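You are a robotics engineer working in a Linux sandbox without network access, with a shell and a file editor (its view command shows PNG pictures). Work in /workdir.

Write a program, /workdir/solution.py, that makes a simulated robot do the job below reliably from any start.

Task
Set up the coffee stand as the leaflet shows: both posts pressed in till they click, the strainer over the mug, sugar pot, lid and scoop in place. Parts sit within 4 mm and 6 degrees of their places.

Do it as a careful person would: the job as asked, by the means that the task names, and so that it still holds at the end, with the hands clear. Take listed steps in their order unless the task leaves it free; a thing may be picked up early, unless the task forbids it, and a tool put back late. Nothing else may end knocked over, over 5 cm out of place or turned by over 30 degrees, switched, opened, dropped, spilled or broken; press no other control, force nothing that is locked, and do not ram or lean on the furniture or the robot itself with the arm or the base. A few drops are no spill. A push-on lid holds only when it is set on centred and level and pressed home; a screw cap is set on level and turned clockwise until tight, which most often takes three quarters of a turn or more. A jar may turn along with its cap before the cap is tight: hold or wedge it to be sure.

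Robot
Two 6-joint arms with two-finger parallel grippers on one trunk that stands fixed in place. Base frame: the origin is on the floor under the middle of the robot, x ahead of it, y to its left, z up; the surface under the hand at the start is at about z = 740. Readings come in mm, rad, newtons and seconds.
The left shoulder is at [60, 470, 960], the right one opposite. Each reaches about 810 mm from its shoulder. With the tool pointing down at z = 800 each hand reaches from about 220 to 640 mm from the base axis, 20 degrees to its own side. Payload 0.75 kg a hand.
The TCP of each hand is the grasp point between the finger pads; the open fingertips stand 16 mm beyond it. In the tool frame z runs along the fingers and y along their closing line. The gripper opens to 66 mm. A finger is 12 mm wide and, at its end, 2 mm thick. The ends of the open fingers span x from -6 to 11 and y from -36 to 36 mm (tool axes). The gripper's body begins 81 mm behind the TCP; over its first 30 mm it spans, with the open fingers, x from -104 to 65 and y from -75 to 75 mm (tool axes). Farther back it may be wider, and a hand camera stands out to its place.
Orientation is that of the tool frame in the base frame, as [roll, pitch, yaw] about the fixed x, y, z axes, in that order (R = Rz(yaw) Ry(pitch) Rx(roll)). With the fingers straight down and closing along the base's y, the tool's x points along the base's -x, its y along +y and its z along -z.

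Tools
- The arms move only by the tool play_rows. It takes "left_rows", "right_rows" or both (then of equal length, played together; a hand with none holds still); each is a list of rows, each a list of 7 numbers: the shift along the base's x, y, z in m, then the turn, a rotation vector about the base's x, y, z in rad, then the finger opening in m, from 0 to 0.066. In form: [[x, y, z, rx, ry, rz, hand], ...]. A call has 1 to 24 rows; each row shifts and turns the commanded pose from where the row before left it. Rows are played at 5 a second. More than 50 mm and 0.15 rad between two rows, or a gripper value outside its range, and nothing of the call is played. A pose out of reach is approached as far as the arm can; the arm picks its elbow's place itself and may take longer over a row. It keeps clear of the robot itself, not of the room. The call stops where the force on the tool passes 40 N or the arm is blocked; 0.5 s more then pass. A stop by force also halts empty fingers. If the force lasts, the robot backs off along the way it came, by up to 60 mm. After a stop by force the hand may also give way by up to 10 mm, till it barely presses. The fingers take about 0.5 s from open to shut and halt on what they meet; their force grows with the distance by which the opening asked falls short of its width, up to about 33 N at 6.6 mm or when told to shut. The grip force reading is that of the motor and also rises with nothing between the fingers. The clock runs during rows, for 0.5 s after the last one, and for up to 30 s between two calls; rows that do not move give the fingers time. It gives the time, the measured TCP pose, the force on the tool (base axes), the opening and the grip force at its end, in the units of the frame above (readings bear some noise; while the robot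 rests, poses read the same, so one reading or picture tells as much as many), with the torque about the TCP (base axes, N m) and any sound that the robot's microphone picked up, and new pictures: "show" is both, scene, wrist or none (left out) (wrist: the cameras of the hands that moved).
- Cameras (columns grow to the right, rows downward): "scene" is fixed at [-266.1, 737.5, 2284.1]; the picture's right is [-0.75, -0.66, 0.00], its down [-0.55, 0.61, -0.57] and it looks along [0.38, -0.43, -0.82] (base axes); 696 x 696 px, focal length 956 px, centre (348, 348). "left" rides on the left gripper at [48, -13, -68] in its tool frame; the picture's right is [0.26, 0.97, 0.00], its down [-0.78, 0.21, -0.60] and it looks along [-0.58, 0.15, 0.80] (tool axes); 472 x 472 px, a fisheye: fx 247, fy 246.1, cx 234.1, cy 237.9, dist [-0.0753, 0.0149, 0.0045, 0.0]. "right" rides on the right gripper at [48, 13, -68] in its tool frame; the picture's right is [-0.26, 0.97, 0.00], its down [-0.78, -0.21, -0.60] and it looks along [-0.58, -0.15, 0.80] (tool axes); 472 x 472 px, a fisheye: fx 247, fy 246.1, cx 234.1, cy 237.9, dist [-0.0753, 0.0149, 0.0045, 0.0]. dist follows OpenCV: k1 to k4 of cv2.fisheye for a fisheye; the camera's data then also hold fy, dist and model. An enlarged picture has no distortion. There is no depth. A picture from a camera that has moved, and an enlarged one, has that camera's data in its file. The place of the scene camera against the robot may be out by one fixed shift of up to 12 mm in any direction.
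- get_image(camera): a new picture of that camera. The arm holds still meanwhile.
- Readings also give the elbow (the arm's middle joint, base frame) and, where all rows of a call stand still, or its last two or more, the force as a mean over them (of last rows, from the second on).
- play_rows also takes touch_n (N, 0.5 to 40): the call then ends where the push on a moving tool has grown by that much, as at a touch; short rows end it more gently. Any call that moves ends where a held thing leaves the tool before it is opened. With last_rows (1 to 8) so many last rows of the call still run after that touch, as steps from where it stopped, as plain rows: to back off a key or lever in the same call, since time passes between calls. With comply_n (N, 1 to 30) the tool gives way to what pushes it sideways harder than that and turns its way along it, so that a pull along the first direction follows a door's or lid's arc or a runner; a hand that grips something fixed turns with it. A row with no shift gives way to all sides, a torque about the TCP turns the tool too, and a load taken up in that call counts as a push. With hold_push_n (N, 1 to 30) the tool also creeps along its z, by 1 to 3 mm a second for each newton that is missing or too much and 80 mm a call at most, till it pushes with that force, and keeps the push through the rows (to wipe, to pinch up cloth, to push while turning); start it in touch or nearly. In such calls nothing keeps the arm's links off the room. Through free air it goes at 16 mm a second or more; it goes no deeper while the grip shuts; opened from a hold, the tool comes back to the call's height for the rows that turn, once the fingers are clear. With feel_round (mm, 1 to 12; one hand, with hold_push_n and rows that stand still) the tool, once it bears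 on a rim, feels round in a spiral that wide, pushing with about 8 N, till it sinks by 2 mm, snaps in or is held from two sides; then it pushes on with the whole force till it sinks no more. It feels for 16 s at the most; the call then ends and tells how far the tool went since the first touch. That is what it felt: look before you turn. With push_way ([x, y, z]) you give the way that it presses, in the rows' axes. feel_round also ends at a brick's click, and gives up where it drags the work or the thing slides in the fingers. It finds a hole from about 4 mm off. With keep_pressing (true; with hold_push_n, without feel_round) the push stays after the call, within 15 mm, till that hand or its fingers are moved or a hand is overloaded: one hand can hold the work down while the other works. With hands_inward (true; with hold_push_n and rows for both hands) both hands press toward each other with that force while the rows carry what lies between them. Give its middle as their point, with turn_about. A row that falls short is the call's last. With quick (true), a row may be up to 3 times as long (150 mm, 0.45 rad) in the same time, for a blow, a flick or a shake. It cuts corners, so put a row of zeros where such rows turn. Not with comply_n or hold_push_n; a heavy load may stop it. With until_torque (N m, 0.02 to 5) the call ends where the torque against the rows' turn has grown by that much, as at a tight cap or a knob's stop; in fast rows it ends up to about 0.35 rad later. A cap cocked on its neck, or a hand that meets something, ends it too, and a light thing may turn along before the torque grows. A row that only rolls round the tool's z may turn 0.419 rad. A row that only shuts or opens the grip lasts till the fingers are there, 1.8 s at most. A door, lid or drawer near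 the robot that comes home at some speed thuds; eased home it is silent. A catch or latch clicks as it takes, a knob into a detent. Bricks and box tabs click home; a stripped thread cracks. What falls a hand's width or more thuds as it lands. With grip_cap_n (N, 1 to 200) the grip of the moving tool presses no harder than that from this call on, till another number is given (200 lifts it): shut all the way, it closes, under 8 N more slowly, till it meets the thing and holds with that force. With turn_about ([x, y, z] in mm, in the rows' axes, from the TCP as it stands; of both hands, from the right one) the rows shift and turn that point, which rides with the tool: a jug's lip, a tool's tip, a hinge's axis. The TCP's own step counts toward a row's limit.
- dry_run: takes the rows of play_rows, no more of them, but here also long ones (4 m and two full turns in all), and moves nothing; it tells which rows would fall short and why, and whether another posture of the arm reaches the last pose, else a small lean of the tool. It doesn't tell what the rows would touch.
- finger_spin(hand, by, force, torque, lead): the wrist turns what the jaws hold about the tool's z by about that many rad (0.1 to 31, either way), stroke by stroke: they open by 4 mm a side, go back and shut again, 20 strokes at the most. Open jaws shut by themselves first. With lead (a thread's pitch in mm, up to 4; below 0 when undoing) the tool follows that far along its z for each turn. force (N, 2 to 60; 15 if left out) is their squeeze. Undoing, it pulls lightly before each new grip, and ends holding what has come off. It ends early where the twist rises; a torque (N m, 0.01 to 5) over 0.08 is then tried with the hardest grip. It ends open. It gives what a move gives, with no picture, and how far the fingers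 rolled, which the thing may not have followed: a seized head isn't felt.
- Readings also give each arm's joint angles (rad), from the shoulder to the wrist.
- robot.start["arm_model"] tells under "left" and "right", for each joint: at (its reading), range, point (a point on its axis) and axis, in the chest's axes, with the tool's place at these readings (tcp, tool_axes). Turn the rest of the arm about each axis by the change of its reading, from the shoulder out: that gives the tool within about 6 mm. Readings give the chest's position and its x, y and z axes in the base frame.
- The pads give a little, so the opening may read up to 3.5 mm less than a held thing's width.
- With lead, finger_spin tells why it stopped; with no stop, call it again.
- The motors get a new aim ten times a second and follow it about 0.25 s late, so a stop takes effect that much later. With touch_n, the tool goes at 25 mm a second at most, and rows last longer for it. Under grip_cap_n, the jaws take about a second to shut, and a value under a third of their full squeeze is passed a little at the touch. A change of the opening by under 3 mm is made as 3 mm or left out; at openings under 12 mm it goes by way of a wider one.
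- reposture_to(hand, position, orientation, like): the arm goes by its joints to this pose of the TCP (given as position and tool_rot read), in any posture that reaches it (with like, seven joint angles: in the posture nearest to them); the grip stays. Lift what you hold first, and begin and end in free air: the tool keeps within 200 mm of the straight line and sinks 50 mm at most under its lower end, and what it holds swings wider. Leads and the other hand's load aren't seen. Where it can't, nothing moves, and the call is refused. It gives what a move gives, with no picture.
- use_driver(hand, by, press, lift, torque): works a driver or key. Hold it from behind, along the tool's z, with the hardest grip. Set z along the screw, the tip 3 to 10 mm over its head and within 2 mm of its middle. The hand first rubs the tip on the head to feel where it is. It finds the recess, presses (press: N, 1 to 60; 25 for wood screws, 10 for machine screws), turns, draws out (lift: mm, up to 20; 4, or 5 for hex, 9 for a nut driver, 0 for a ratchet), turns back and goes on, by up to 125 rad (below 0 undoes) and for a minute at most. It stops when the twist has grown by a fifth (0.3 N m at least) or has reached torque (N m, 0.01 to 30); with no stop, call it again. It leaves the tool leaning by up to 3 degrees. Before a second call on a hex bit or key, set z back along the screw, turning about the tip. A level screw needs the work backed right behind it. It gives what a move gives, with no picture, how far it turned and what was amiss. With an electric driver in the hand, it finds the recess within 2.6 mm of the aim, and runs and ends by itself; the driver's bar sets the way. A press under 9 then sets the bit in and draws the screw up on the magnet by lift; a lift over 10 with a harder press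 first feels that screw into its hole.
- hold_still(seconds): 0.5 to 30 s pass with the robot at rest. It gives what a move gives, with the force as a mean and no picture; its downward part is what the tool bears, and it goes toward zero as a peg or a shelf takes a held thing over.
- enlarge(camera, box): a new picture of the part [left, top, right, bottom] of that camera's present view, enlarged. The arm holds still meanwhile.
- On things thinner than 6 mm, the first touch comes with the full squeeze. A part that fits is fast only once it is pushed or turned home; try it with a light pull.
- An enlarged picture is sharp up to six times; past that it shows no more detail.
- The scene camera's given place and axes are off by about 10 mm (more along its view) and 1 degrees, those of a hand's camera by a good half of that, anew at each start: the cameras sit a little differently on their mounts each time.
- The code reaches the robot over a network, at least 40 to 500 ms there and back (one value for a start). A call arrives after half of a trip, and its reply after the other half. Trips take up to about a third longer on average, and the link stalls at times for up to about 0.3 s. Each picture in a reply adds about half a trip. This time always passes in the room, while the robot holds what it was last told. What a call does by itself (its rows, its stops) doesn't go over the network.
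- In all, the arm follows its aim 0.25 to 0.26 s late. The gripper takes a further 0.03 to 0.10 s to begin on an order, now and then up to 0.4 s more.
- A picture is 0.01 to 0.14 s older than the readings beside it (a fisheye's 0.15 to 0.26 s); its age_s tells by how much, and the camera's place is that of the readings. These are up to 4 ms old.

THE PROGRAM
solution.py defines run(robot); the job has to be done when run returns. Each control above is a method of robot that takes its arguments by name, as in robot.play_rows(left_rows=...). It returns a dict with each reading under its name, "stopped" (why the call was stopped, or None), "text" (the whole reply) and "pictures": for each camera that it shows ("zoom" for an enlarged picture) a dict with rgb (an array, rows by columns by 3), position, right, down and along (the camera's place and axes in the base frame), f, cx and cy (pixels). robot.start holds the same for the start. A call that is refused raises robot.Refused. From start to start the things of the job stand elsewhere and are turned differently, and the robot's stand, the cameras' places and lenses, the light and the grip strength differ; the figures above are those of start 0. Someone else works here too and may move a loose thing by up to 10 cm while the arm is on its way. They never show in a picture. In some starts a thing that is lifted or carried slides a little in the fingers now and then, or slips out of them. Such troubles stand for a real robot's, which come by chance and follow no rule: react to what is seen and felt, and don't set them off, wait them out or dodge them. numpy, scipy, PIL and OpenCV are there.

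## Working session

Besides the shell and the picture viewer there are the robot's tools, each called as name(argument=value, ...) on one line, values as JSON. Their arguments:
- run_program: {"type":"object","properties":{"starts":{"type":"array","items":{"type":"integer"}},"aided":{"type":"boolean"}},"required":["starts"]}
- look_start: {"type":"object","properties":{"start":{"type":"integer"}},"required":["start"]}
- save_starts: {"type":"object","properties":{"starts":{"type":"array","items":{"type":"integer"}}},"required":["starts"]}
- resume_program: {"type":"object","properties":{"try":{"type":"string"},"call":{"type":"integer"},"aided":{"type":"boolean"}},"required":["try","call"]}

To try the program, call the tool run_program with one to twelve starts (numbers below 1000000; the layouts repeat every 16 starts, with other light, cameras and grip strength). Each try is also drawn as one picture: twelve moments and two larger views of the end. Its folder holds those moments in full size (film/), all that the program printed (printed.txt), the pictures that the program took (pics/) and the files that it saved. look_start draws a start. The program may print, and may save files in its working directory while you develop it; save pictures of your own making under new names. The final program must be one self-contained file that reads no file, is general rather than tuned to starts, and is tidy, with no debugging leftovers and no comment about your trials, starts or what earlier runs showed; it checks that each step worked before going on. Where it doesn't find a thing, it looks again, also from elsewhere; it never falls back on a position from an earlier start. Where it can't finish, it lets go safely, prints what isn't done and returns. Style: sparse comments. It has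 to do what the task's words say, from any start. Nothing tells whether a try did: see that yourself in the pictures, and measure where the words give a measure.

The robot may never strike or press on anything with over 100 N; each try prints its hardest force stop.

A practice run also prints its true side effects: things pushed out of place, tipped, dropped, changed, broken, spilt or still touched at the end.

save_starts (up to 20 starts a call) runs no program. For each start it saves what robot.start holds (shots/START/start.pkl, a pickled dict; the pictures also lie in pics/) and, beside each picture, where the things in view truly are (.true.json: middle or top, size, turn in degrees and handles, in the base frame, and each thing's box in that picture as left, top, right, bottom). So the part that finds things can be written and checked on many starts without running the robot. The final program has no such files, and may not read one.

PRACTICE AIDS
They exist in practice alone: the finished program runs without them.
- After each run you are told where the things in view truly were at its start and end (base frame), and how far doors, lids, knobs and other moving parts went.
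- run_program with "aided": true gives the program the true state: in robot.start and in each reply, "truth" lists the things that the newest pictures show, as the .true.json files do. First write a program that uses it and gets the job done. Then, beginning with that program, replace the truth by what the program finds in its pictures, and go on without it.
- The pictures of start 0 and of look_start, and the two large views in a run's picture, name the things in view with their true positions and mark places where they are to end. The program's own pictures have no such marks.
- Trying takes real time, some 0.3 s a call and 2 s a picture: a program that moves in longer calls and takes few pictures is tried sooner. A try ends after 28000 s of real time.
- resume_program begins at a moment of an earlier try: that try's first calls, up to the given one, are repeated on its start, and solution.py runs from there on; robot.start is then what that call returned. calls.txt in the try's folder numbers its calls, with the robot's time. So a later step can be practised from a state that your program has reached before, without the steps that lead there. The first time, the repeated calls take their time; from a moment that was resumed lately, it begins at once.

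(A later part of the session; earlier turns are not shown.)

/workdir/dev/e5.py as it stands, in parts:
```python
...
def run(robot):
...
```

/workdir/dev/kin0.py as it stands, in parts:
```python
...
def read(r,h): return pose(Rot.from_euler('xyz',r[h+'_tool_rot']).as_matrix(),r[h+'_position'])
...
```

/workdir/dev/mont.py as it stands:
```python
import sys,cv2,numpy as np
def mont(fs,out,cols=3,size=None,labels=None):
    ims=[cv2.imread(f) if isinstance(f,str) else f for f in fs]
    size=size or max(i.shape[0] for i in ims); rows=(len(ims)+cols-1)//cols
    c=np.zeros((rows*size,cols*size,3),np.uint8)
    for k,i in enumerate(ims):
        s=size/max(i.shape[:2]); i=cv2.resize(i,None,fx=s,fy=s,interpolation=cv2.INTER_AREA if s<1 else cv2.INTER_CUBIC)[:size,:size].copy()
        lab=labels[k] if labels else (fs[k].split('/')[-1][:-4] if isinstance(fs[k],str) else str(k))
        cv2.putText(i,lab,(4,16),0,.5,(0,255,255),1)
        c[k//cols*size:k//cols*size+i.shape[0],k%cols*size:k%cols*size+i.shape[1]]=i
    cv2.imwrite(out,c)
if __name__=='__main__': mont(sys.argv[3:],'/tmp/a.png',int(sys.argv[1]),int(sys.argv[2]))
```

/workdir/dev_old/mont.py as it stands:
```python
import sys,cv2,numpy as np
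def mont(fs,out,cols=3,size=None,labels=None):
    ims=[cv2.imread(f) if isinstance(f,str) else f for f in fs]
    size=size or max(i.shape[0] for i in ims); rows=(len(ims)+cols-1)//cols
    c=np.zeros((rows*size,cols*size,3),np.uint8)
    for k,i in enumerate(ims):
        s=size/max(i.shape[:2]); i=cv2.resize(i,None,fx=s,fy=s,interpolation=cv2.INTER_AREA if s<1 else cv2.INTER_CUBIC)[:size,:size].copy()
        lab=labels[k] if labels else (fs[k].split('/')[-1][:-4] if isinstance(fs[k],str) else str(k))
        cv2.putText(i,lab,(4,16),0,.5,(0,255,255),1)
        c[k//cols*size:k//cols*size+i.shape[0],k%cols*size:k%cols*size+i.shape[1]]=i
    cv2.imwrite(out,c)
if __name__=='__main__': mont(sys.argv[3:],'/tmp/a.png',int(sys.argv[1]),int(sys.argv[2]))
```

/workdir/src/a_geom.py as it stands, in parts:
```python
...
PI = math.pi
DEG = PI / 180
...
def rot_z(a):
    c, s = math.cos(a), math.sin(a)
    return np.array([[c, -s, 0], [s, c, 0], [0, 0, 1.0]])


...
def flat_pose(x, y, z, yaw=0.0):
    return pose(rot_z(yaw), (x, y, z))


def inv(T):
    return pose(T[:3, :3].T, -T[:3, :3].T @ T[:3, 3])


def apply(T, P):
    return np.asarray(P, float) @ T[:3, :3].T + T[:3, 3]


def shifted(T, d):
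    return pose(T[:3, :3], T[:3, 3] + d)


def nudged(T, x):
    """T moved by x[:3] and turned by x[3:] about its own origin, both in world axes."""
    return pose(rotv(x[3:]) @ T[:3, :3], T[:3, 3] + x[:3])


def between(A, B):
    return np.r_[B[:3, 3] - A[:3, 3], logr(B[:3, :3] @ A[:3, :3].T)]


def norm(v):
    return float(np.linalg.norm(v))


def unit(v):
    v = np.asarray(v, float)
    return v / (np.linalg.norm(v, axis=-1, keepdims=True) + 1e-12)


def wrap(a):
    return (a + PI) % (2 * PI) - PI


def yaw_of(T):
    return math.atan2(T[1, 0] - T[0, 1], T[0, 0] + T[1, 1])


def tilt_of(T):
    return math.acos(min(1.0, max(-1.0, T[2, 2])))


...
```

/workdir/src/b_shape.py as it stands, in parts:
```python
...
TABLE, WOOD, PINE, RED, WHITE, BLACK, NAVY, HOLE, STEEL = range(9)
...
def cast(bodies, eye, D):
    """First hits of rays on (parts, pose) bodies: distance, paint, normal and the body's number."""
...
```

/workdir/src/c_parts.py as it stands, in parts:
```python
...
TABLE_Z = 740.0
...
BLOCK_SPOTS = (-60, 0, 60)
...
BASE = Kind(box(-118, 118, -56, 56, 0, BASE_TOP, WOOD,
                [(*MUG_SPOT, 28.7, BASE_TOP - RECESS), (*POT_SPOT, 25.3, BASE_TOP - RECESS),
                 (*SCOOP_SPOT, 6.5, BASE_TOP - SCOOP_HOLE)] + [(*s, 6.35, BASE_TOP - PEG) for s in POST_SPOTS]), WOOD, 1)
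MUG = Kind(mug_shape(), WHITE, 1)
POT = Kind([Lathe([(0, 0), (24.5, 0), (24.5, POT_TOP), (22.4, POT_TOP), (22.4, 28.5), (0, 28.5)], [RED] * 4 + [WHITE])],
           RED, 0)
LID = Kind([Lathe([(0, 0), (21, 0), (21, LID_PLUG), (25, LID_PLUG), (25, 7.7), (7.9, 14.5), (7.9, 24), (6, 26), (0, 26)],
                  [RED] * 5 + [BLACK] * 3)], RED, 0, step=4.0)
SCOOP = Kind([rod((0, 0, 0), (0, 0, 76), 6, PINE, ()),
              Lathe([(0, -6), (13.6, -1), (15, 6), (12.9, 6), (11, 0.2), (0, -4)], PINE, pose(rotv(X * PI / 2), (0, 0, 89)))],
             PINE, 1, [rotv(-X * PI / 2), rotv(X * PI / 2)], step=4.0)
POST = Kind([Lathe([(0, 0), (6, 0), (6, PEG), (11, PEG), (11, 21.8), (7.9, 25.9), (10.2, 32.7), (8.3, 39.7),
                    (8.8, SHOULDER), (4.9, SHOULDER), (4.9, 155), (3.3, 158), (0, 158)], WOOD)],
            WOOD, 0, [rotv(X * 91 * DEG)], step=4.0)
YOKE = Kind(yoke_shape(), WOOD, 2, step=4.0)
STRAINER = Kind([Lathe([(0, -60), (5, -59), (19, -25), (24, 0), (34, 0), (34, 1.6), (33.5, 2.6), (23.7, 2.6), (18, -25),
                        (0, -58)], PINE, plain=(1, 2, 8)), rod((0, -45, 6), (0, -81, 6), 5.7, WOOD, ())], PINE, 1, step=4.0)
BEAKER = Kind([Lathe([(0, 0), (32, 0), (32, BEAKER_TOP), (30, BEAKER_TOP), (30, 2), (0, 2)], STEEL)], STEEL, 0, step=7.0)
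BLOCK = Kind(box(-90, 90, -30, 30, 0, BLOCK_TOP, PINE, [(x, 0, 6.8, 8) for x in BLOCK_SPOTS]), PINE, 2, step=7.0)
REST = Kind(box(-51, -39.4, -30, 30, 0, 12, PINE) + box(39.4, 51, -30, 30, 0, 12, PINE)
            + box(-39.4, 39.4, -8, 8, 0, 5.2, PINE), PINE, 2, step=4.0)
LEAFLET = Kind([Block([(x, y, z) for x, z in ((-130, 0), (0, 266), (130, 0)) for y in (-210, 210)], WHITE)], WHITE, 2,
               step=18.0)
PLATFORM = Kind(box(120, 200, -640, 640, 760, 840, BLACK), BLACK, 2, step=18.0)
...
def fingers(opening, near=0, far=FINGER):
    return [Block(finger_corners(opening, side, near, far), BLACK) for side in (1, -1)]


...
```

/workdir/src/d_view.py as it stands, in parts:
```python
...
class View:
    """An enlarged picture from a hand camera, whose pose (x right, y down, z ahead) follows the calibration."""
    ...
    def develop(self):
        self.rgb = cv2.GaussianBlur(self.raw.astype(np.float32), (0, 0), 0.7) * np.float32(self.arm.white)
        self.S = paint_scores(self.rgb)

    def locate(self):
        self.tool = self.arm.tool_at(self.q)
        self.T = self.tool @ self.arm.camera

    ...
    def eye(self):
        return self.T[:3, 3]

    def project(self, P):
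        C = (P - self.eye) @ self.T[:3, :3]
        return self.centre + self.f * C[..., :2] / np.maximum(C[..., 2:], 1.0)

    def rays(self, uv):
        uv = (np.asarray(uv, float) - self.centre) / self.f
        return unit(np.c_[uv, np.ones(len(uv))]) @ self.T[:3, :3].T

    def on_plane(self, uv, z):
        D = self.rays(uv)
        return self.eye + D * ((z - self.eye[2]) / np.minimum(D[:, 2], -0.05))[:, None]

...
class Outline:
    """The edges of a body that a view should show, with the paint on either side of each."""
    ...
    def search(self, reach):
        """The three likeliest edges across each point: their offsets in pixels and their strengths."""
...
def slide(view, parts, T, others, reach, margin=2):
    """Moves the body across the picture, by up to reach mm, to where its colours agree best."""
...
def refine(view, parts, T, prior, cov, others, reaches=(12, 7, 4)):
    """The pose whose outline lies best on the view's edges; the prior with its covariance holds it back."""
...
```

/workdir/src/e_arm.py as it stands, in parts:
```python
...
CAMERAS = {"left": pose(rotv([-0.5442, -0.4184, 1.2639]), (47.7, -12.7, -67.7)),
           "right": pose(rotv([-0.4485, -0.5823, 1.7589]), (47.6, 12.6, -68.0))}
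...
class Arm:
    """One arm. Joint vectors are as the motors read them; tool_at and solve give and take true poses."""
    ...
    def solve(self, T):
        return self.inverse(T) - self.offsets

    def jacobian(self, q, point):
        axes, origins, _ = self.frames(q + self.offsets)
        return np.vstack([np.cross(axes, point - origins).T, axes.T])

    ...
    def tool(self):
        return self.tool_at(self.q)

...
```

```bash
cd /workdir; python3 dev/mont.py 4 400 runs/007_start8/pics/*zoom.png
```

```text
(no output)
```

View /tmp/a.png

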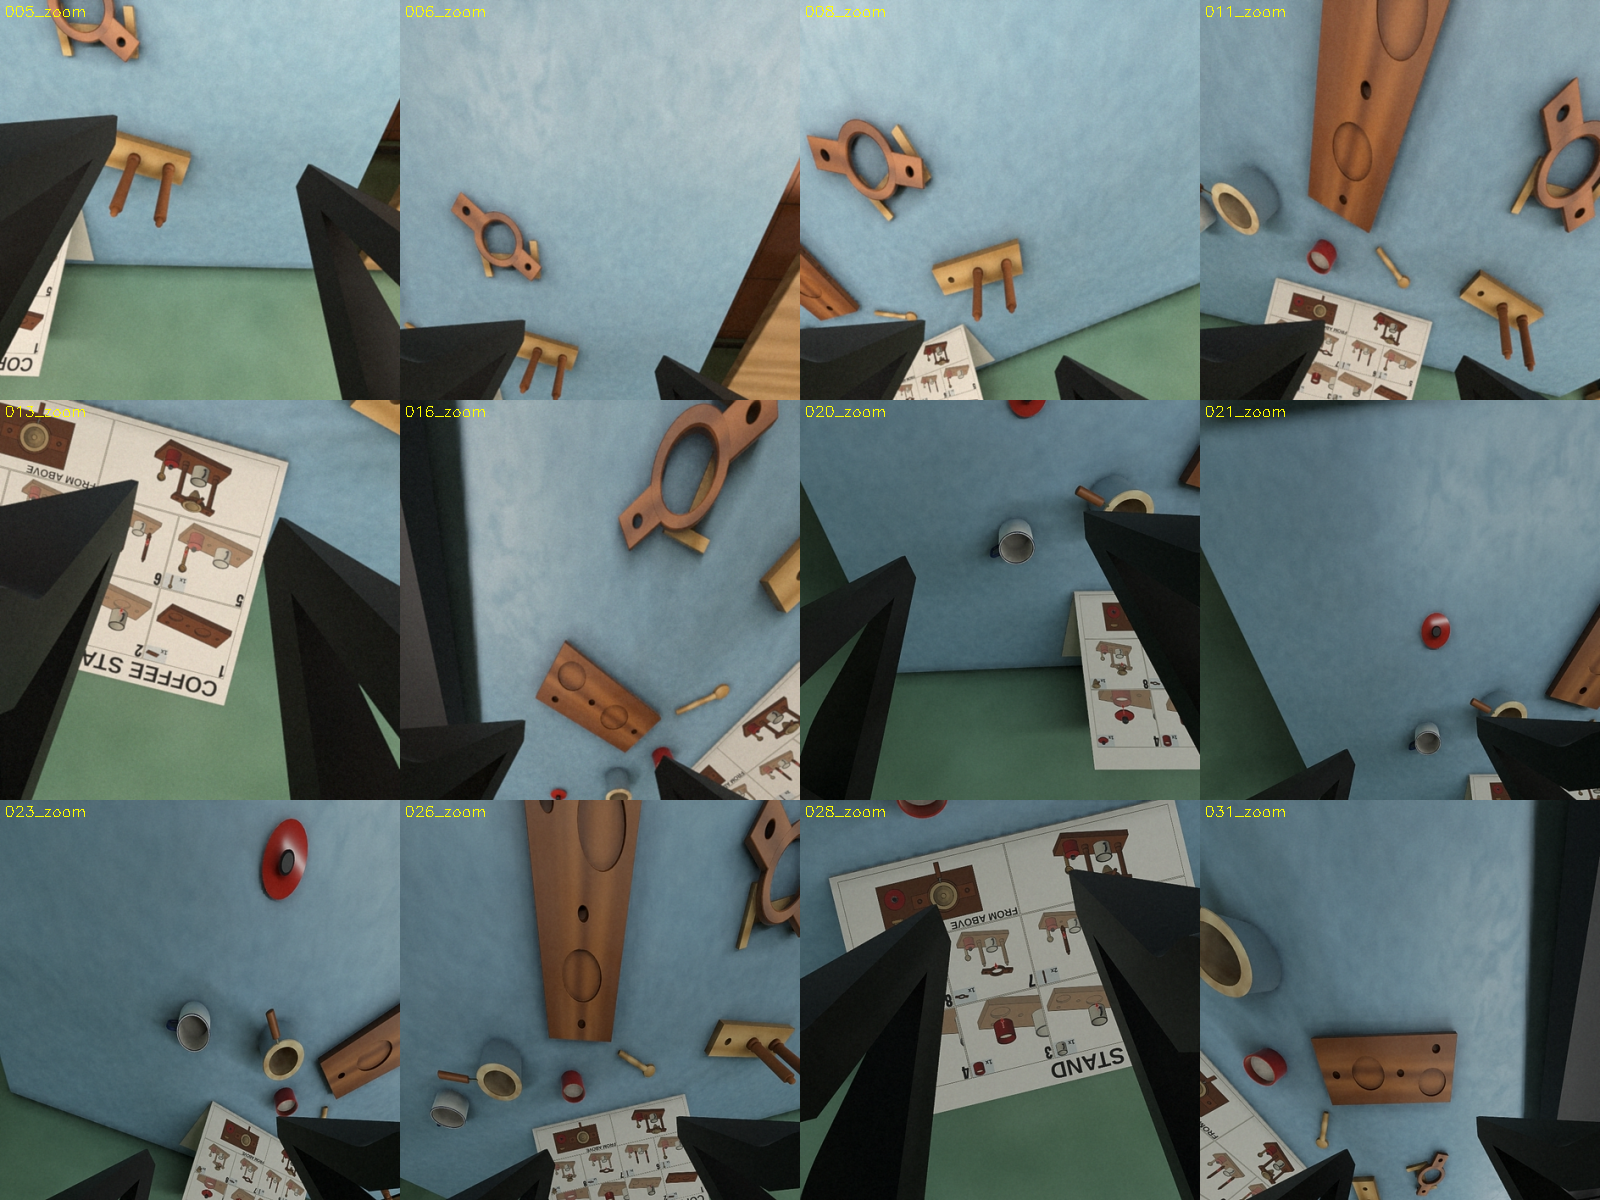

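```bash
cd /workdir && cat > src/f_world.py <<'E'


# ---------------------------------------------------------------- what is where

ARM_DOUBT = np.r_[np.array([0.6, 0.7, 0.7, 2, 2, 2.2]) * DEG, 5, 5, 5, np.full(3, 0.45 * DEG)]
TABLE_TONE = np.array([130, 160, 173])


class Thing:
    """A part or an obstacle. T is its pose in the room or, while it is held, in the tool's frame."""

    def __init__(self, name, kind, slot):
        self.name, self.kind, self.slot = name, kind, slice(slot, slot + 6)
        self.T, self.rest, self.holder, self.support = None, None, None, None

    @property
    def pose(self):
        return self.holder.tool @ self.T if self.holder else self.T

    @property
    def middle(self):
        return apply(self.pose, self.kind.mid)

    def level(self):
        if self.rest is not None:
            self.T = flat_pose(*self.T[:2, 3], 0, yaw_of(self.T @ inv(self.rest))) @ self.rest


class World:
    """A Kalman filter over both arms' calibration and the poses of all things."""

    def __init__(self, arms):
        self.arms = arms
        kinds = dict(base=BASE, leaflet=LEAFLET, block=BLOCK, yoke=YOKE, post_a=POST, post_b=POST, strainer=STRAINER,
                     beaker=BEAKER, pot=POT, lid=LID, mug=MUG, rest=REST, scoop=SCOOP)
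        self.things = [Thing(name, kind, 24 + 6 * k) for k, (name, kind) in enumerate(kinds.items())]
        vars(self).update({thing.name: thing for thing in self.things})
        self.P = np.diag(np.r_[ARM_DOUBT, ARM_DOUBT, np.ones(6 * len(kinds))] ** 2)

    def known(self, *but):
        return [thing for thing in self.things if thing.T is not None and thing not in but]

    def forget(self, index, sigmas):
        self.P[index, :] = self.P[:, index] = 0
        self.P[index, index] = np.square(sigmas)

    def put(self, thing, T, doubt=(3, 3, 3, 0.03, 0.03, 0.05), rest=None, holder=None, support=None):
        thing.T, thing.rest, thing.holder, thing.support = T, rest, holder, support
        self.forget(np.arange(len(self.P))[thing.slot], doubt)

    def loosen(self, thing):
        """Leaves room for the arm's own small errors, which change from one posture to the next."""
        index = np.arange(len(self.P))[thing.slot]
        self.P[index, index] += np.square([0.5, 0.5, 0.5, 0.004, 0.004, 0.004])
        if thing.rest is not None:
            thing.level()
            self.forget(index[2:5], [0.7, 0.004, 0.004])

    def carry_along(self, thing, before):
        for rider in self.known():
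            if rider.support is thing:
                was, rider.T = rider.T, thing.pose @ inv(before) @ rider.T
                self.carry_along(rider, was)

    def slopes(self, view, thing, point):
        """How the thing's pose against the camera changes with the filter's state."""
        H = np.zeros((6, len(self.P)))
        first, R = 12 * self.arms.index(view.arm), view.tool[:3, :3]
        if thing and not thing.holder:
            H[:, first:first + 6] = -view.arm.jacobian(view.q, point)
        H[:3, first + 6:first + 9] = -R
        H[:, first + 9:first + 12] = -np.vstack([np.cross(R.T, point - view.eye).T, R])
        if thing:
            H[:, thing.slot] = np.kron(np.eye(2), R if thing.holder else np.eye(3))
        return H

    def absorb(self, H, S, change, cov):
        gain = self.P @ H.T @ np.linalg.inv(S)
        self.P = self.P - gain @ (S - cov) @ gain.T
        self.P = (self.P + self.P.T) / 2
        step = gain @ change
        for arm, x in zip(self.arms, step[:24].reshape(2, 12)):
            arm.offsets, arm.camera = arm.offsets + x[:6], nudged(arm.camera, x[6:])
        for thing in self.known():
            thing.T = nudged(thing.T, step[thing.slot])

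    def scenery(self, view, *but):
        """The bodies that may hide a thing or show behind it."""
        bodies = [(fingers(round(view.opening, 1)), view.tool), (PLATFORM.shape, np.eye(4))]
        for thing in self.known(*but):
            if not thing.holder or thing.holder is view.arm:
                bodies.append((thing.kind.shape, view.tool @ thing.T if thing.holder else thing.T))
        return bodies

    def sight_fingers(self, view):
        """Calibrates the camera's place on the hand."""
        view.locate()
        H = self.slopes(view, None, view.tool[:3, 3])
        S = H @ self.P @ H.T + np.diag(np.square([0.15, 0.15, 0.15, 0.004, 0.004, 0.004]))
        tips, fits = fingers(round(view.opening, 1), 0, 30), []
        depth = math.sqrt(view.T[:3, 2] @ S[:3, :3] @ view.T[:3, 2])
        for k in (-1.6, -0.8, 0, 0.8, 1.6) if depth > 1 else (0,):
            T = shifted(view.tool, view.T[:3, 2] * k * depth)
            if depth > 1:
                T = slide(view, tips, T, [], 4 * depth)[0]
            for reaches in ((14, 8), (5, 3)):
                fit = refine(view, tips, T, view.tool, S, [(fingers(round(view.opening, 1), 30), T)], reaches)
                T = fit.T
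            fits.append(fit)
        fit = max(fits, key=lambda f: f.quality)
        if fit.quality > 0.45:
            self.absorb(H, S, between(view.tool, fit.T), fit.cov)
        return fit.quality

    def predict(self, view, thing):
        """Where the view should show the thing, the slopes of that, and its covariance."""
        view.locate()
        T = view.tool @ thing.T if thing.holder else thing.T
        H = self.slopes(view, thing, T[:3, 3])
        sight = apply(T, thing.kind.mid) - view.eye
        blur = norm(sight) / view.f
        floor = np.diag(np.square(np.r_[np.full(3, 0.05 + 0.2 * blur), np.full(3, (0.1 + 0.3 * blur) / thing.kind.radius)]))
        floor[:3, :3] += np.outer(sight, sight) * ((0.2 + 0.3 * blur) / thing.kind.radius) ** 2
        return T, H, H @ self.P @ H.T + floor

    def match(self, view, thing, starts=()):
        """The best fit of the thing near where it is expected."""
        T, _, S = self.predict(view, thing)
        others = self.scenery(view, thing)
        scale = view.f / max(30.0, (apply(T, thing.kind.mid) - view.eye) @ view.T[:3, 2])
        doubt = math.sqrt(np.trace(S[:3, :3]) / 2 + np.trace(S[3:, 3:]) * norm(thing.kind.mid) ** 2 / 3)
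        starts = list(starts) or [T]
        if doubt * scale > 4:
            starts.append(slide(view, thing.kind.shape, starts[0], others, 3 * doubt)[0])
        fits = [refine(view, thing.kind.shape, start, T, S, others, (12, 7, 4) if doubt * scale > 2 else (7, 4, 3))
                for start in starts]
        return max(fits, key=lambda f: f.quality * min(1.0, f.cover / 25))

    def sight(self, view, thing, starts=(), least=0.5):
        """Takes in what the view shows of the thing. True: seen. False: not where it was. None: hidden."""
        self.loosen(thing)
        fit = thing.fit = self.match(view, thing, starts)
        if fit.cover < 12:
            return None
        T, H, S = self.predict(view, thing)
        change = between(T, fit.T)
        if fit.quality < least or change @ np.linalg.solve(S, change) > 40:
            return False
        self.absorb(H, S, change, fit.cov)
        return True

    def unexplained(self, view, thing):
        """For each pixel, how far no known thing accounts for it (0 to 1)."""
        view.locate()
        grid = np.arange(2, view.size, 4.0)
        uv = np.stack(np.meshgrid(grid, grid), -1).reshape(-1, 2)
        bodies = self.scenery(view, thing)
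        _, paint, _, owner = cast(bodies, view.eye, view.rays(uv))
        ground = view.on_plane(uv, TABLE_Z + 20)
        blind = (owner == 0) | (owner == 1) | (np.abs(ground[:, 0] - 560) > 440) | (np.abs(ground[:, 1] + 50) > 720)
        blind |= np.isin(owner, [k for k, (shape, _) in enumerate(bodies) if shape is LEAFLET.shape])

        def spread(mask):
            mask = cv2.dilate(mask.reshape(len(grid), -1).astype(np.uint8), np.ones((3, 3), np.uint8))
            return cv2.resize(mask, (view.size, view.size), interpolation=cv2.INTER_NEAREST)

        taken = spread(blind).astype(np.float32)
        for p in set(paint[owner > 1]):
            suits = view.S[..., p] if p != STEEL else 1 - view.S[..., [WOOD, PINE, RED]].max(-1)
            taken = np.maximum(taken, spread((paint == p) & (owner > 1)) * cv2.dilate(suits, np.ones((3, 3), np.uint8)))
        return 1 - taken

    def candidates(self, view, thing, rests):
        """Poses at which the thing's colours lie on unexplained pixels, as (score, pose, rest)."""
        kind, free, found = thing.kind, self.unexplained(view, thing), []
        mask = cv2.morphologyEx((view.S[..., kind.paint] * free > 0.5).astype(np.uint8), cv2.MORPH_CLOSE, np.ones((5, 5)))
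        _, _, stats, centres = cv2.connectedComponentsWithStats(mask)
        for k in np.argsort(-stats[1:, 4])[:6] + 1:
            for rest in rests:
                spot = view.on_plane(centres[k:k + 1], apply(rest, kind.mid)[2])[0]
                span = kind.radius * view.f / norm(spot - view.eye) / (unit(spot - view.eye) @ view.T[:3, 2]) ** 2
                if stats[k, 4] > 0.04 * span ** 2 + 15:
                    count = 1 if kind.fold == 0 and tilt_of(rest) < 0.1 else 24 // max(1, kind.fold) * (1 + (span > 60))
                    yaws = np.arange(count) * 2 * PI / max(1, kind.fold) / count
                    found += correlate(view, free, kind, rest, spot, yaws, span, stats[k])
        return sorted(found, key=lambda c: -c[0])

    def find(self, thing, views, rests=None, near=None, doubt=(8, 8, 1, 0.01, 0.01, 0.2), least=1.0):
        """Searches the views for the thing and, where it is found, takes it into the filter."""
        before, trials = (thing.T, thing.rest, thing.holder, thing.support, self.P.copy()), []
        for view in views:
            tried = []
            for score, T, rest in self.candidates(view, thing, rests or thing.kind.rests):
                if near is not None and norm(apply(T, thing.kind.mid)[:2] - near[0][:2]) > near[1]:
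                    continue
                if score < 0.15 or len(tried) == 4:
                    break
                if all((np.abs(between(T, U)) > [12, 12, 12, 0.5, 0.5, 0.5]).any() for U in tried):
                    tried.append(T)
                    self.put(thing, T, doubt, rest if doubt[2] <= 1 else None)
                    fit = self.match(view, thing)
                    trials.append((score + fit.quality * min(1.0, fit.cover / 30), fit.T, thing.rest, view))
        for worth, T, rest, first in sorted(trials, key=lambda t: -t[0])[:1]:
            if worth > least:
                self.put(thing, T, (40, 40, *doubt[2:]), rest)
                if self.sight(first, thing, [T], 0.35):
                    thing.worth = worth
                    for view in views:
                        if view is not first:
                            self.sight(view, thing)
                    return True
        thing.T, thing.rest, thing.holder, thing.support, self.P = before
        return False


def correlate(view, free, kind, rest, spot, yaws, span, blob):
    """Slides the kind's picture, at each yaw, over a blob and gives the best place for each."""
    cell = max(1.0, span / 22)
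    half, home = 28, view.project(spot)
    reach = int(max(blob[2:4]) / 2 / cell * 0.6 + 6)
    grid = np.arange(-half - reach, half + reach + 1) * cell
    uv = home + np.stack(np.meshgrid(grid, grid), -1)
    ij = np.clip(uv.astype(int), 0, view.size - 1)
    valid = (free[ij[..., 1], ij[..., 0]] * view.inside(uv, 0)).astype(np.float32)
    S = view.S[ij[..., 1], ij[..., 0]]
    D, found = view.rays(uv[reach:-reach, reach:-reach].reshape(-1, 2)), []
    for yaw in yaws:
        T = pose(rot_z(yaw) @ rest[:3, :3])
        T[:3, 3] = spot - T[:3, :3] @ kind.mid
        _, paint, _, owner = cast([(kind.shape, T)], view.eye, D)
        paint = np.where(owner == 0, paint, -1).reshape(2 * half + 1, -1)
        inside = (paint >= 0).astype(np.uint8)
        if inside.sum() < 10:
            continue
        ring = (cv2.dilate(inside, np.ones((7, 7), np.uint8)) - inside).astype(np.float32)
        score = -cv2.matchTemplate(S[..., kind.paint] * valid, ring, cv2.TM_CCORR) / ring.sum()
        for p in set(paint[paint >= 0]):
            value = (1.6 * S[..., p] - 0.6) * valid
            score += cv2.matchTemplate(value, (paint == p).astype(np.float32), cv2.TM_CCORR) / inside.sum()
        _, best, _, corner = cv2.minMaxLoc(score)
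        there = view.on_plane([home + (np.array(corner) - reach) * cell], spot[2])[0]
        found.append((best, shifted(T, there - spot), rest))
    return found


def balance_white(arm, views):
    """Scales the camera's colours so that the table has its usual tone."""
    pixels = np.vstack([view.raw[:view.size // 2:4, ::4].reshape(-1, 3) for view in views]).astype(np.float32)
    blue = pixels[(pixels[:, 2] > 1.12 * pixels[:, 0]) & (pixels[:, 2] > 0.92 * pixels[:, 1]) & (pixels[:, 1] > 60)]
    if len(blue) > 500:
        arm.white = TABLE_TONE / np.median(blue, 0)
    for view in views:
        view.develop()
E
cat > dev/lib.py <<'E'
import sys,json,glob,pickle,time,os
for f in sorted(glob.glob('/workdir/src/[a-z]_*.py')): exec(compile(open(f).read(),f,'exec'))
sys.path.insert(0,'/workdir/dev')
from mont import mont
np.set_printoptions(suppress=True,linewidth=200,precision=2)
NAMES={'stand base':'base','coffee scoop':'scoop','enamel mug':'mug','sugar pot':'pot','sugar pot lid':'lid','ring yoke':'yoke','flannel strainer':'strainer','turned post':'post','strainer beaker':'beaker','yoke rest':'rest','peg block':'block'}
def truths(s):
    th={}
    for f in glob.glob(f'/workdir/shots/{s%16}/pics/*.true.json'):
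        for t in json.load(open(f))['things']: th[(t['name'],round(t['centre'][1]))]=t
    return list(th.values())
def compare(w,tr):
    o=[]
    for t in w.things:
        n=t.name.split('_')[0]
        if t.T is None: o.append(f'{t.name}:MISSING'); continue
        c=[x for x in tr if NAMES.get(x['name'])==n]
        if not c: continue
        m=apply(t.pose,{'mug':(0,-10,28),'strainer':(0,-24,-24)}.get(n,t.kind.mid)); x=min(c,key=lambda x:norm(m-x['centre'])); e=m-x['centre']
        yaw=yaw_of(t.pose) if n!='scoop' else math.atan2(t.pose[1,0],t.pose[0,0])
        f=2 if n=='scoop' else t.kind.fold; ey=wrap((yaw-x['yaw']*DEG)*f)/f/DEG if f else 0
        o.append(f'{t.name[:6]} {norm(e[:2]):.1f}'+(f'z{e[2]:.0f}' if abs(e[2])>1.5 else '')+(f'@{ey:.0f}' if abs(ey)>1.5 else '')+('!!' if norm(e)>5 or abs(ey)>6 else ''))
    return ' '.join(o)
def draw(w,v,k=2,things=None):
    v.locate(); im=cv2.resize(v.raw[:,:,::-1],None,fx=k,fy=k,interpolation=cv2.INTER_CUBIC); op=round(v.opening,1)
    items=[(t.kind.shape,v.tool@t.T if t.holder else t.T,w.scenery(v,t)) for t in (things or w.known()) if not t.holder or t.holder is v.arm]+[(fingers(op,0,30),v.tool,[(fingers(op,30),v.tool)]+w.scenery(v)[1:])]
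    for parts,T,oth in items:
        o=Outline(v,parts,T,oth)
        if len(o)<2: continue
        o.search(4); m,t=o.match(T,2)
        for u,mm,tt,ww in zip(o.uv,m,t,o.weight):
            cv2.circle(im,tuple(int(a) for a in (u*k-.5)*16),18,(0,255,0) if abs(mm)<1.5 and tt/ww>.25 else ((0,0,255) if ww>.9 else (0,200,255)),-1,cv2.LINE_AA,4)
    return im
def mkarms(s=0):
    class R: start=pickle.load(open(f'/workdir/shots/{s%16}/start.pkl','rb'))
    return [Arm(R,h) for h in ('left','right')]
def mkview(arms,rec):
    side,tag,q,op,f,c,raw=rec; a=arms[side=='right']; a.q,a.opening=q,op; v=View(dict(f=f,cx=c[0],cy=c[1],rgb=raw),a); v.tag=tag; return v
E
cat > dev/t_survey.py <<'E'
exec(open('/workdir/dev/lib.py').read())
def survey(s):
    recs,_=pickle.load(open(f'/workdir/runs/007_start{s}/views.pkl','rb')); arms=mkarms(s); w=World(arms); V=[mkview(arms,r) for r in recs]
    for a in arms: balance_white(a,[v for v in V if v.arm is a])
    t=time.time(); fq=[w.sight_fingers(v) for v in V if v.tag=='f']; S=[v for v in V if v.tag=='s']
    for th in (w.base,w.leaflet,w.block): w.find(th,S)
    if w.block.T is not None:
        sc=[]
        for x in BLOCK_SPOTS:
            w.put(w.post_a,w.block.T@pose(p=(x,0,8)),(1,1,1,.02,.02,.1)); F=[w.match(v,w.post_a) for v in S]; sc.append(sum(f.quality*f.cover for f in F)/(1+sum(f.cover for f in F)))
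        for p,k in zip((w.post_a,w.post_b),np.argsort(sc)[1:]): w.put(p,w.block.T@pose(p=(BLOCK_SPOTS[k],0,8)),(1,1,1,.02,.02,.1)); p.worth=sc[k]
    w.find(w.yoke,S,doubt=(8,8,8,.15,.15,.2))
    if w.find(w.strainer,S,[pose(p=(0,0,820))]): w.put(w.beaker,flat_pose(*w.strainer.T[:2,3],740))
    for th in (w.pot,w.lid,w.mug,w.rest,w.scoop): w.find(th,S)
    print(s,f'{time.time()-t:.0f}s',np.round(fq,2),compare(w,truths(s)),'\n    ',' '.join(f'{t.name[:4]}{t.worth:.2f}' for t in w.things if hasattr(t,'worth')),w.leaflet.T is not None and (w.leaflet.T[:2,3].round(),round(yaw_of(w.leaflet.T)/DEG)))
    return w,V
if __name__=='__main__':
    for s in map(int,sys.argv[1:]): w,V=survey(s)
    mont([draw(w,v) for v in V],'/tmp/a.png',4,450)
E
python3 dev/t_survey.py 0 8
```

```text
0 92s [0.98 0.92 0.96 0.97] base 3.7 leaflet:MISSING yoke 3.5 post_a 1.6 post_b 1.4 strain 3.0 beaker 2.2 pot 2.7 lid 2.4 mug 4.0 rest 3.3 scoop 3.5 
     base1.59 bloc1.47 yoke1.51 post0.94 post0.94 stra1.73 pot1.68 lid1.65 mug1.25 rest1.33 scoo1.71 False
8 98s [0.93 0.95 0.96 0.94] base 8.1!! leaflet:MISSING yoke 8.3!! post_a 9.9!! post_b 10.1!! strain 9.0!! beaker 9.2!! pot 9.9!! lid 8.2!! mug 8.7!! rest:MISSING scoop 9.7!! 
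     base1.75 bloc1.42 yoke1.51 post0.94 post0.94 stra1.62 pot1.69 lid1.73 mug1.32 scoo1.74 False
```

View /tmp/a.png

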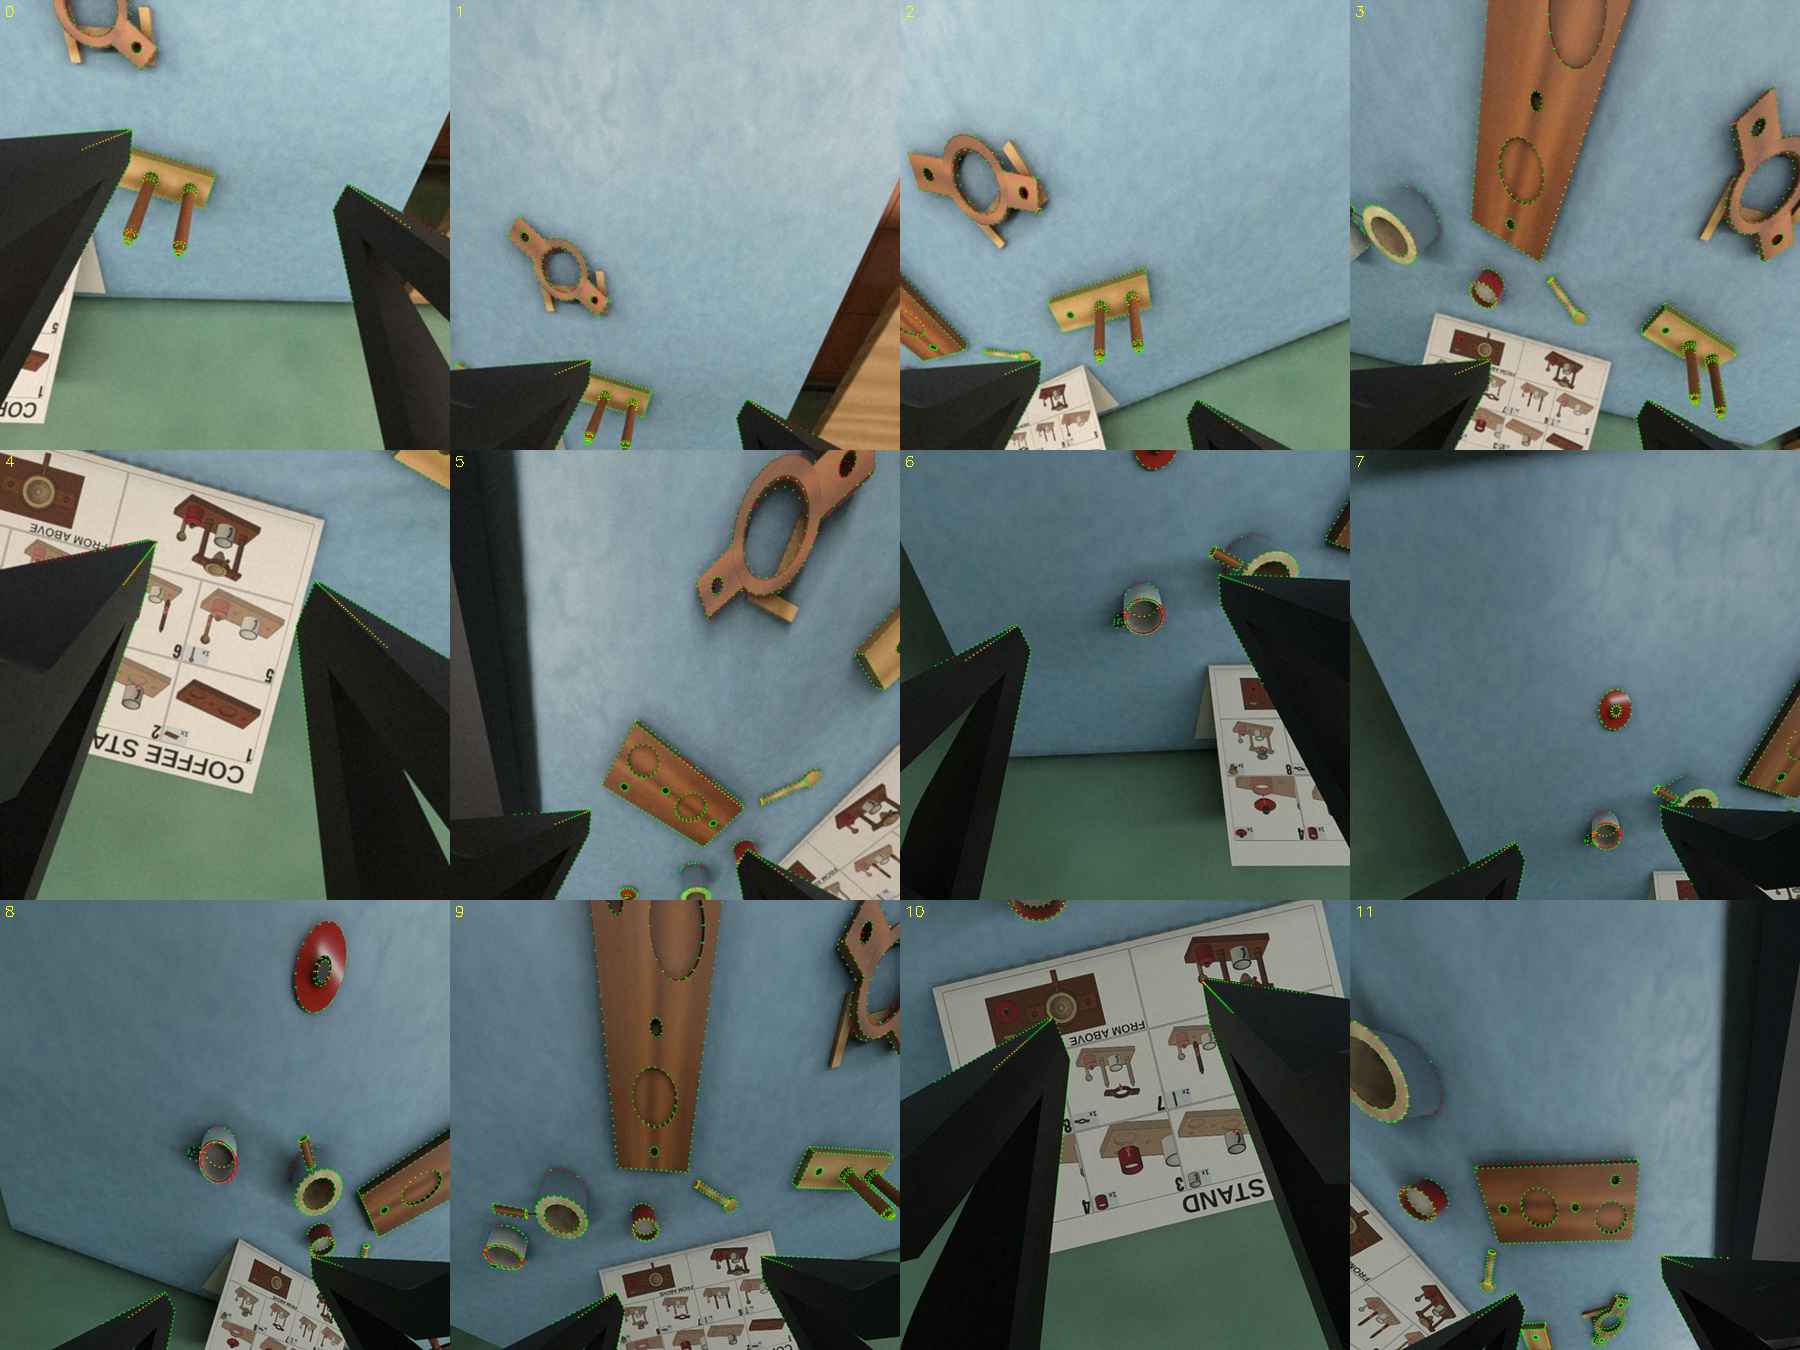

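```bash
cd /workdir && cat > /tmp/p.py <<'E'
import cProfile,pstats
__name__='x'; exec(open('/workdir/dev/t_survey.py').read())
cProfile.run('w,V=survey(8)','/tmp/prof'); pstats.Stats('/tmp/prof').sort_stats('cumtime').print_stats(18)
print(np.sqrt(np.diag(w.P))[:30]*np.tile(np.r_[[57.3]*6,1,1,1,[57.3]*3],3)[:30])
for a in w.arms: print(a.offsets/DEG,between(CAMERAS[a.side],a.camera)*[1,1,1,57,57,57])
print(w.base.T[:3,3],w.pot.T[:3,3])
for v in V:
    if v.tag=='s': print([(round(c[0],2),c[1][:2,3].round(),round(yaw_of(c[1])/DEG)) for c in w.candidates(v,w.leaflet,LEAFLET.rests)[:2]],[(round(c[0],2),c[1][:2,3].round()) for c in w.candidates(v,w.rest,REST.rests)[:1]])
E
python3 /tmp/p.py | cut -c1-200 | grep -v '^$'
```

```text
8 95s [0.93 0.95 0.96 0.94] base 8.1!! leaflet:MISSING yoke 8.3!! post_a 9.9!! post_b 10.1!! strain 9.0!! beaker 9.2!! pot 9.9!! lid 8.2!! mug 8.7!! rest:MISSING scoop 9.7!! 
     base1.75 bloc1.42 yoke1.51 post0.94 post0.94 stra1.62 pot1.69 lid1.73 mug1.32 scoo1.74 False
Fri Dec 25 15:05:06 2026    /tmp/prof
         8283089 function calls (8266088 primitive calls) in 96.417 seconds
   Ordered by: cumulative time
   List reduced from 445 to 18 due to restriction <18>
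   ncalls  tottime  percall  cumtime  percall filename:lineno(function)
        1    0.000    0.000   96.417   96.417 {built-in method builtins.exec}
        1    0.000    0.000   96.417   96.417 <string>:1(<module>)
        1    0.001    0.001   96.417   96.417 <string>:2(survey)
       10    0.009    0.001   93.500    9.350 /workdir/src/f_world.py:188(find)
       80    0.105    0.001   77.202    0.965 /workdir/src/f_world.py:173(candidates)
      260    2.849    0.011   74.924    0.288 /workdir/src/f_world.py:216(correlate)
    16407   55.724    0.003   55.724    0.003 {matchTemplate}
     7642    3.884    0.001   17.607    0.002 /workdir/src/b_shape.py:142(cast)
      239    0.013    0.000   16.740    0.070 /workdir/src/f_world.py:126(match)
      454    0.364    0.001   14.662    0.032 /workdir/src/d_view.py:199(refine)
    23632    6.093    0.000    9.547    0.000 /workdir/src/b_shape.py:23(hit)
     1425    0.387    0.000    7.621    0.005 /workdir/src/d_view.py:85(__init__)
   189934    3.428    0.000    3.428    0.000 {method 'reduce' of 'numpy.ufunc' objects}
     1425    0.087    0.000    3.174    0.002 /workdir/src/b_shape.py:159(edge_points)
     8149    1.534    0.000    2.844    0.000 /workdir/src/b_shape.py:92(hit)
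      201    0.035    0.000    2.783    0.014 /workdir/src/d_view.py:180(slide)
       64    0.001    0.000    2.705    0.042 /workdir/src/f_world.py:139(sight)
[ 0.12  0.2   0.33  0.09  0.19  0.2   0.15  0.21  0.14  0.05  0.05  0.17  0.12  0.2   0.36  0.09  0.21  0.2   0.15  0.21  0.15  0.05  0.05  0.17 48.56 50.68 37.43  0.21  0.21  0.24]
[ 0.11 -0.03 -0.13 -0.98 -2.06 -1.98] [-2.52 -1.58 -2.36  0.37  0.26 -0.21]
[ 0.29  0.19 -0.27 -0.84 -2.03  0.27] [ -1.52   0.23 -10.59  -0.13   0.57  -0.05]
[445.99 -37.56 739.88] [ 642.79 -118.64  739.97]
[(0.01, array([282., 481.]), 7), (0.01, array([282., 481.]), 0)] [(-0.07, array([465., 206.]))]
[(0.14, array([1959., -948.]), 75), (0.14, array([ 1896., -1023.]), 68)] [(-0.03, array([458., 203.]))]
[(0.09, array([1150.,  -62.]), 0), (0.08, array([1172.,   18.]), 172)] [(0.19, array([473., 253.]))]
[(0.13, array([1135.,  -81.]), 68), (0.12, array([1169., -124.]), 60)] [(0.02, array([879.,  76.]))]
[(0.04, array([ 282., -219.]), 0), (0.04, array([ 295., -191.]), 15)] [(-0.08, array([ 844., -285.]))]
[(0.14, array([1029.,  132.]), 7), (0.13, array([1041.,  113.]), 142)] [(-0.3, array([ 850., -108.]))]
[(0.08, array([1120., -175.]), 0), (0.08, array([1143.,   49.]), 172)] [(0.19, array([472., 254.]))]
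[(0.11, array([1080.,   11.]), 112), (0.11, array([1080.,   11.]), 105)] [(0.1, array([474., 259.]))]
```

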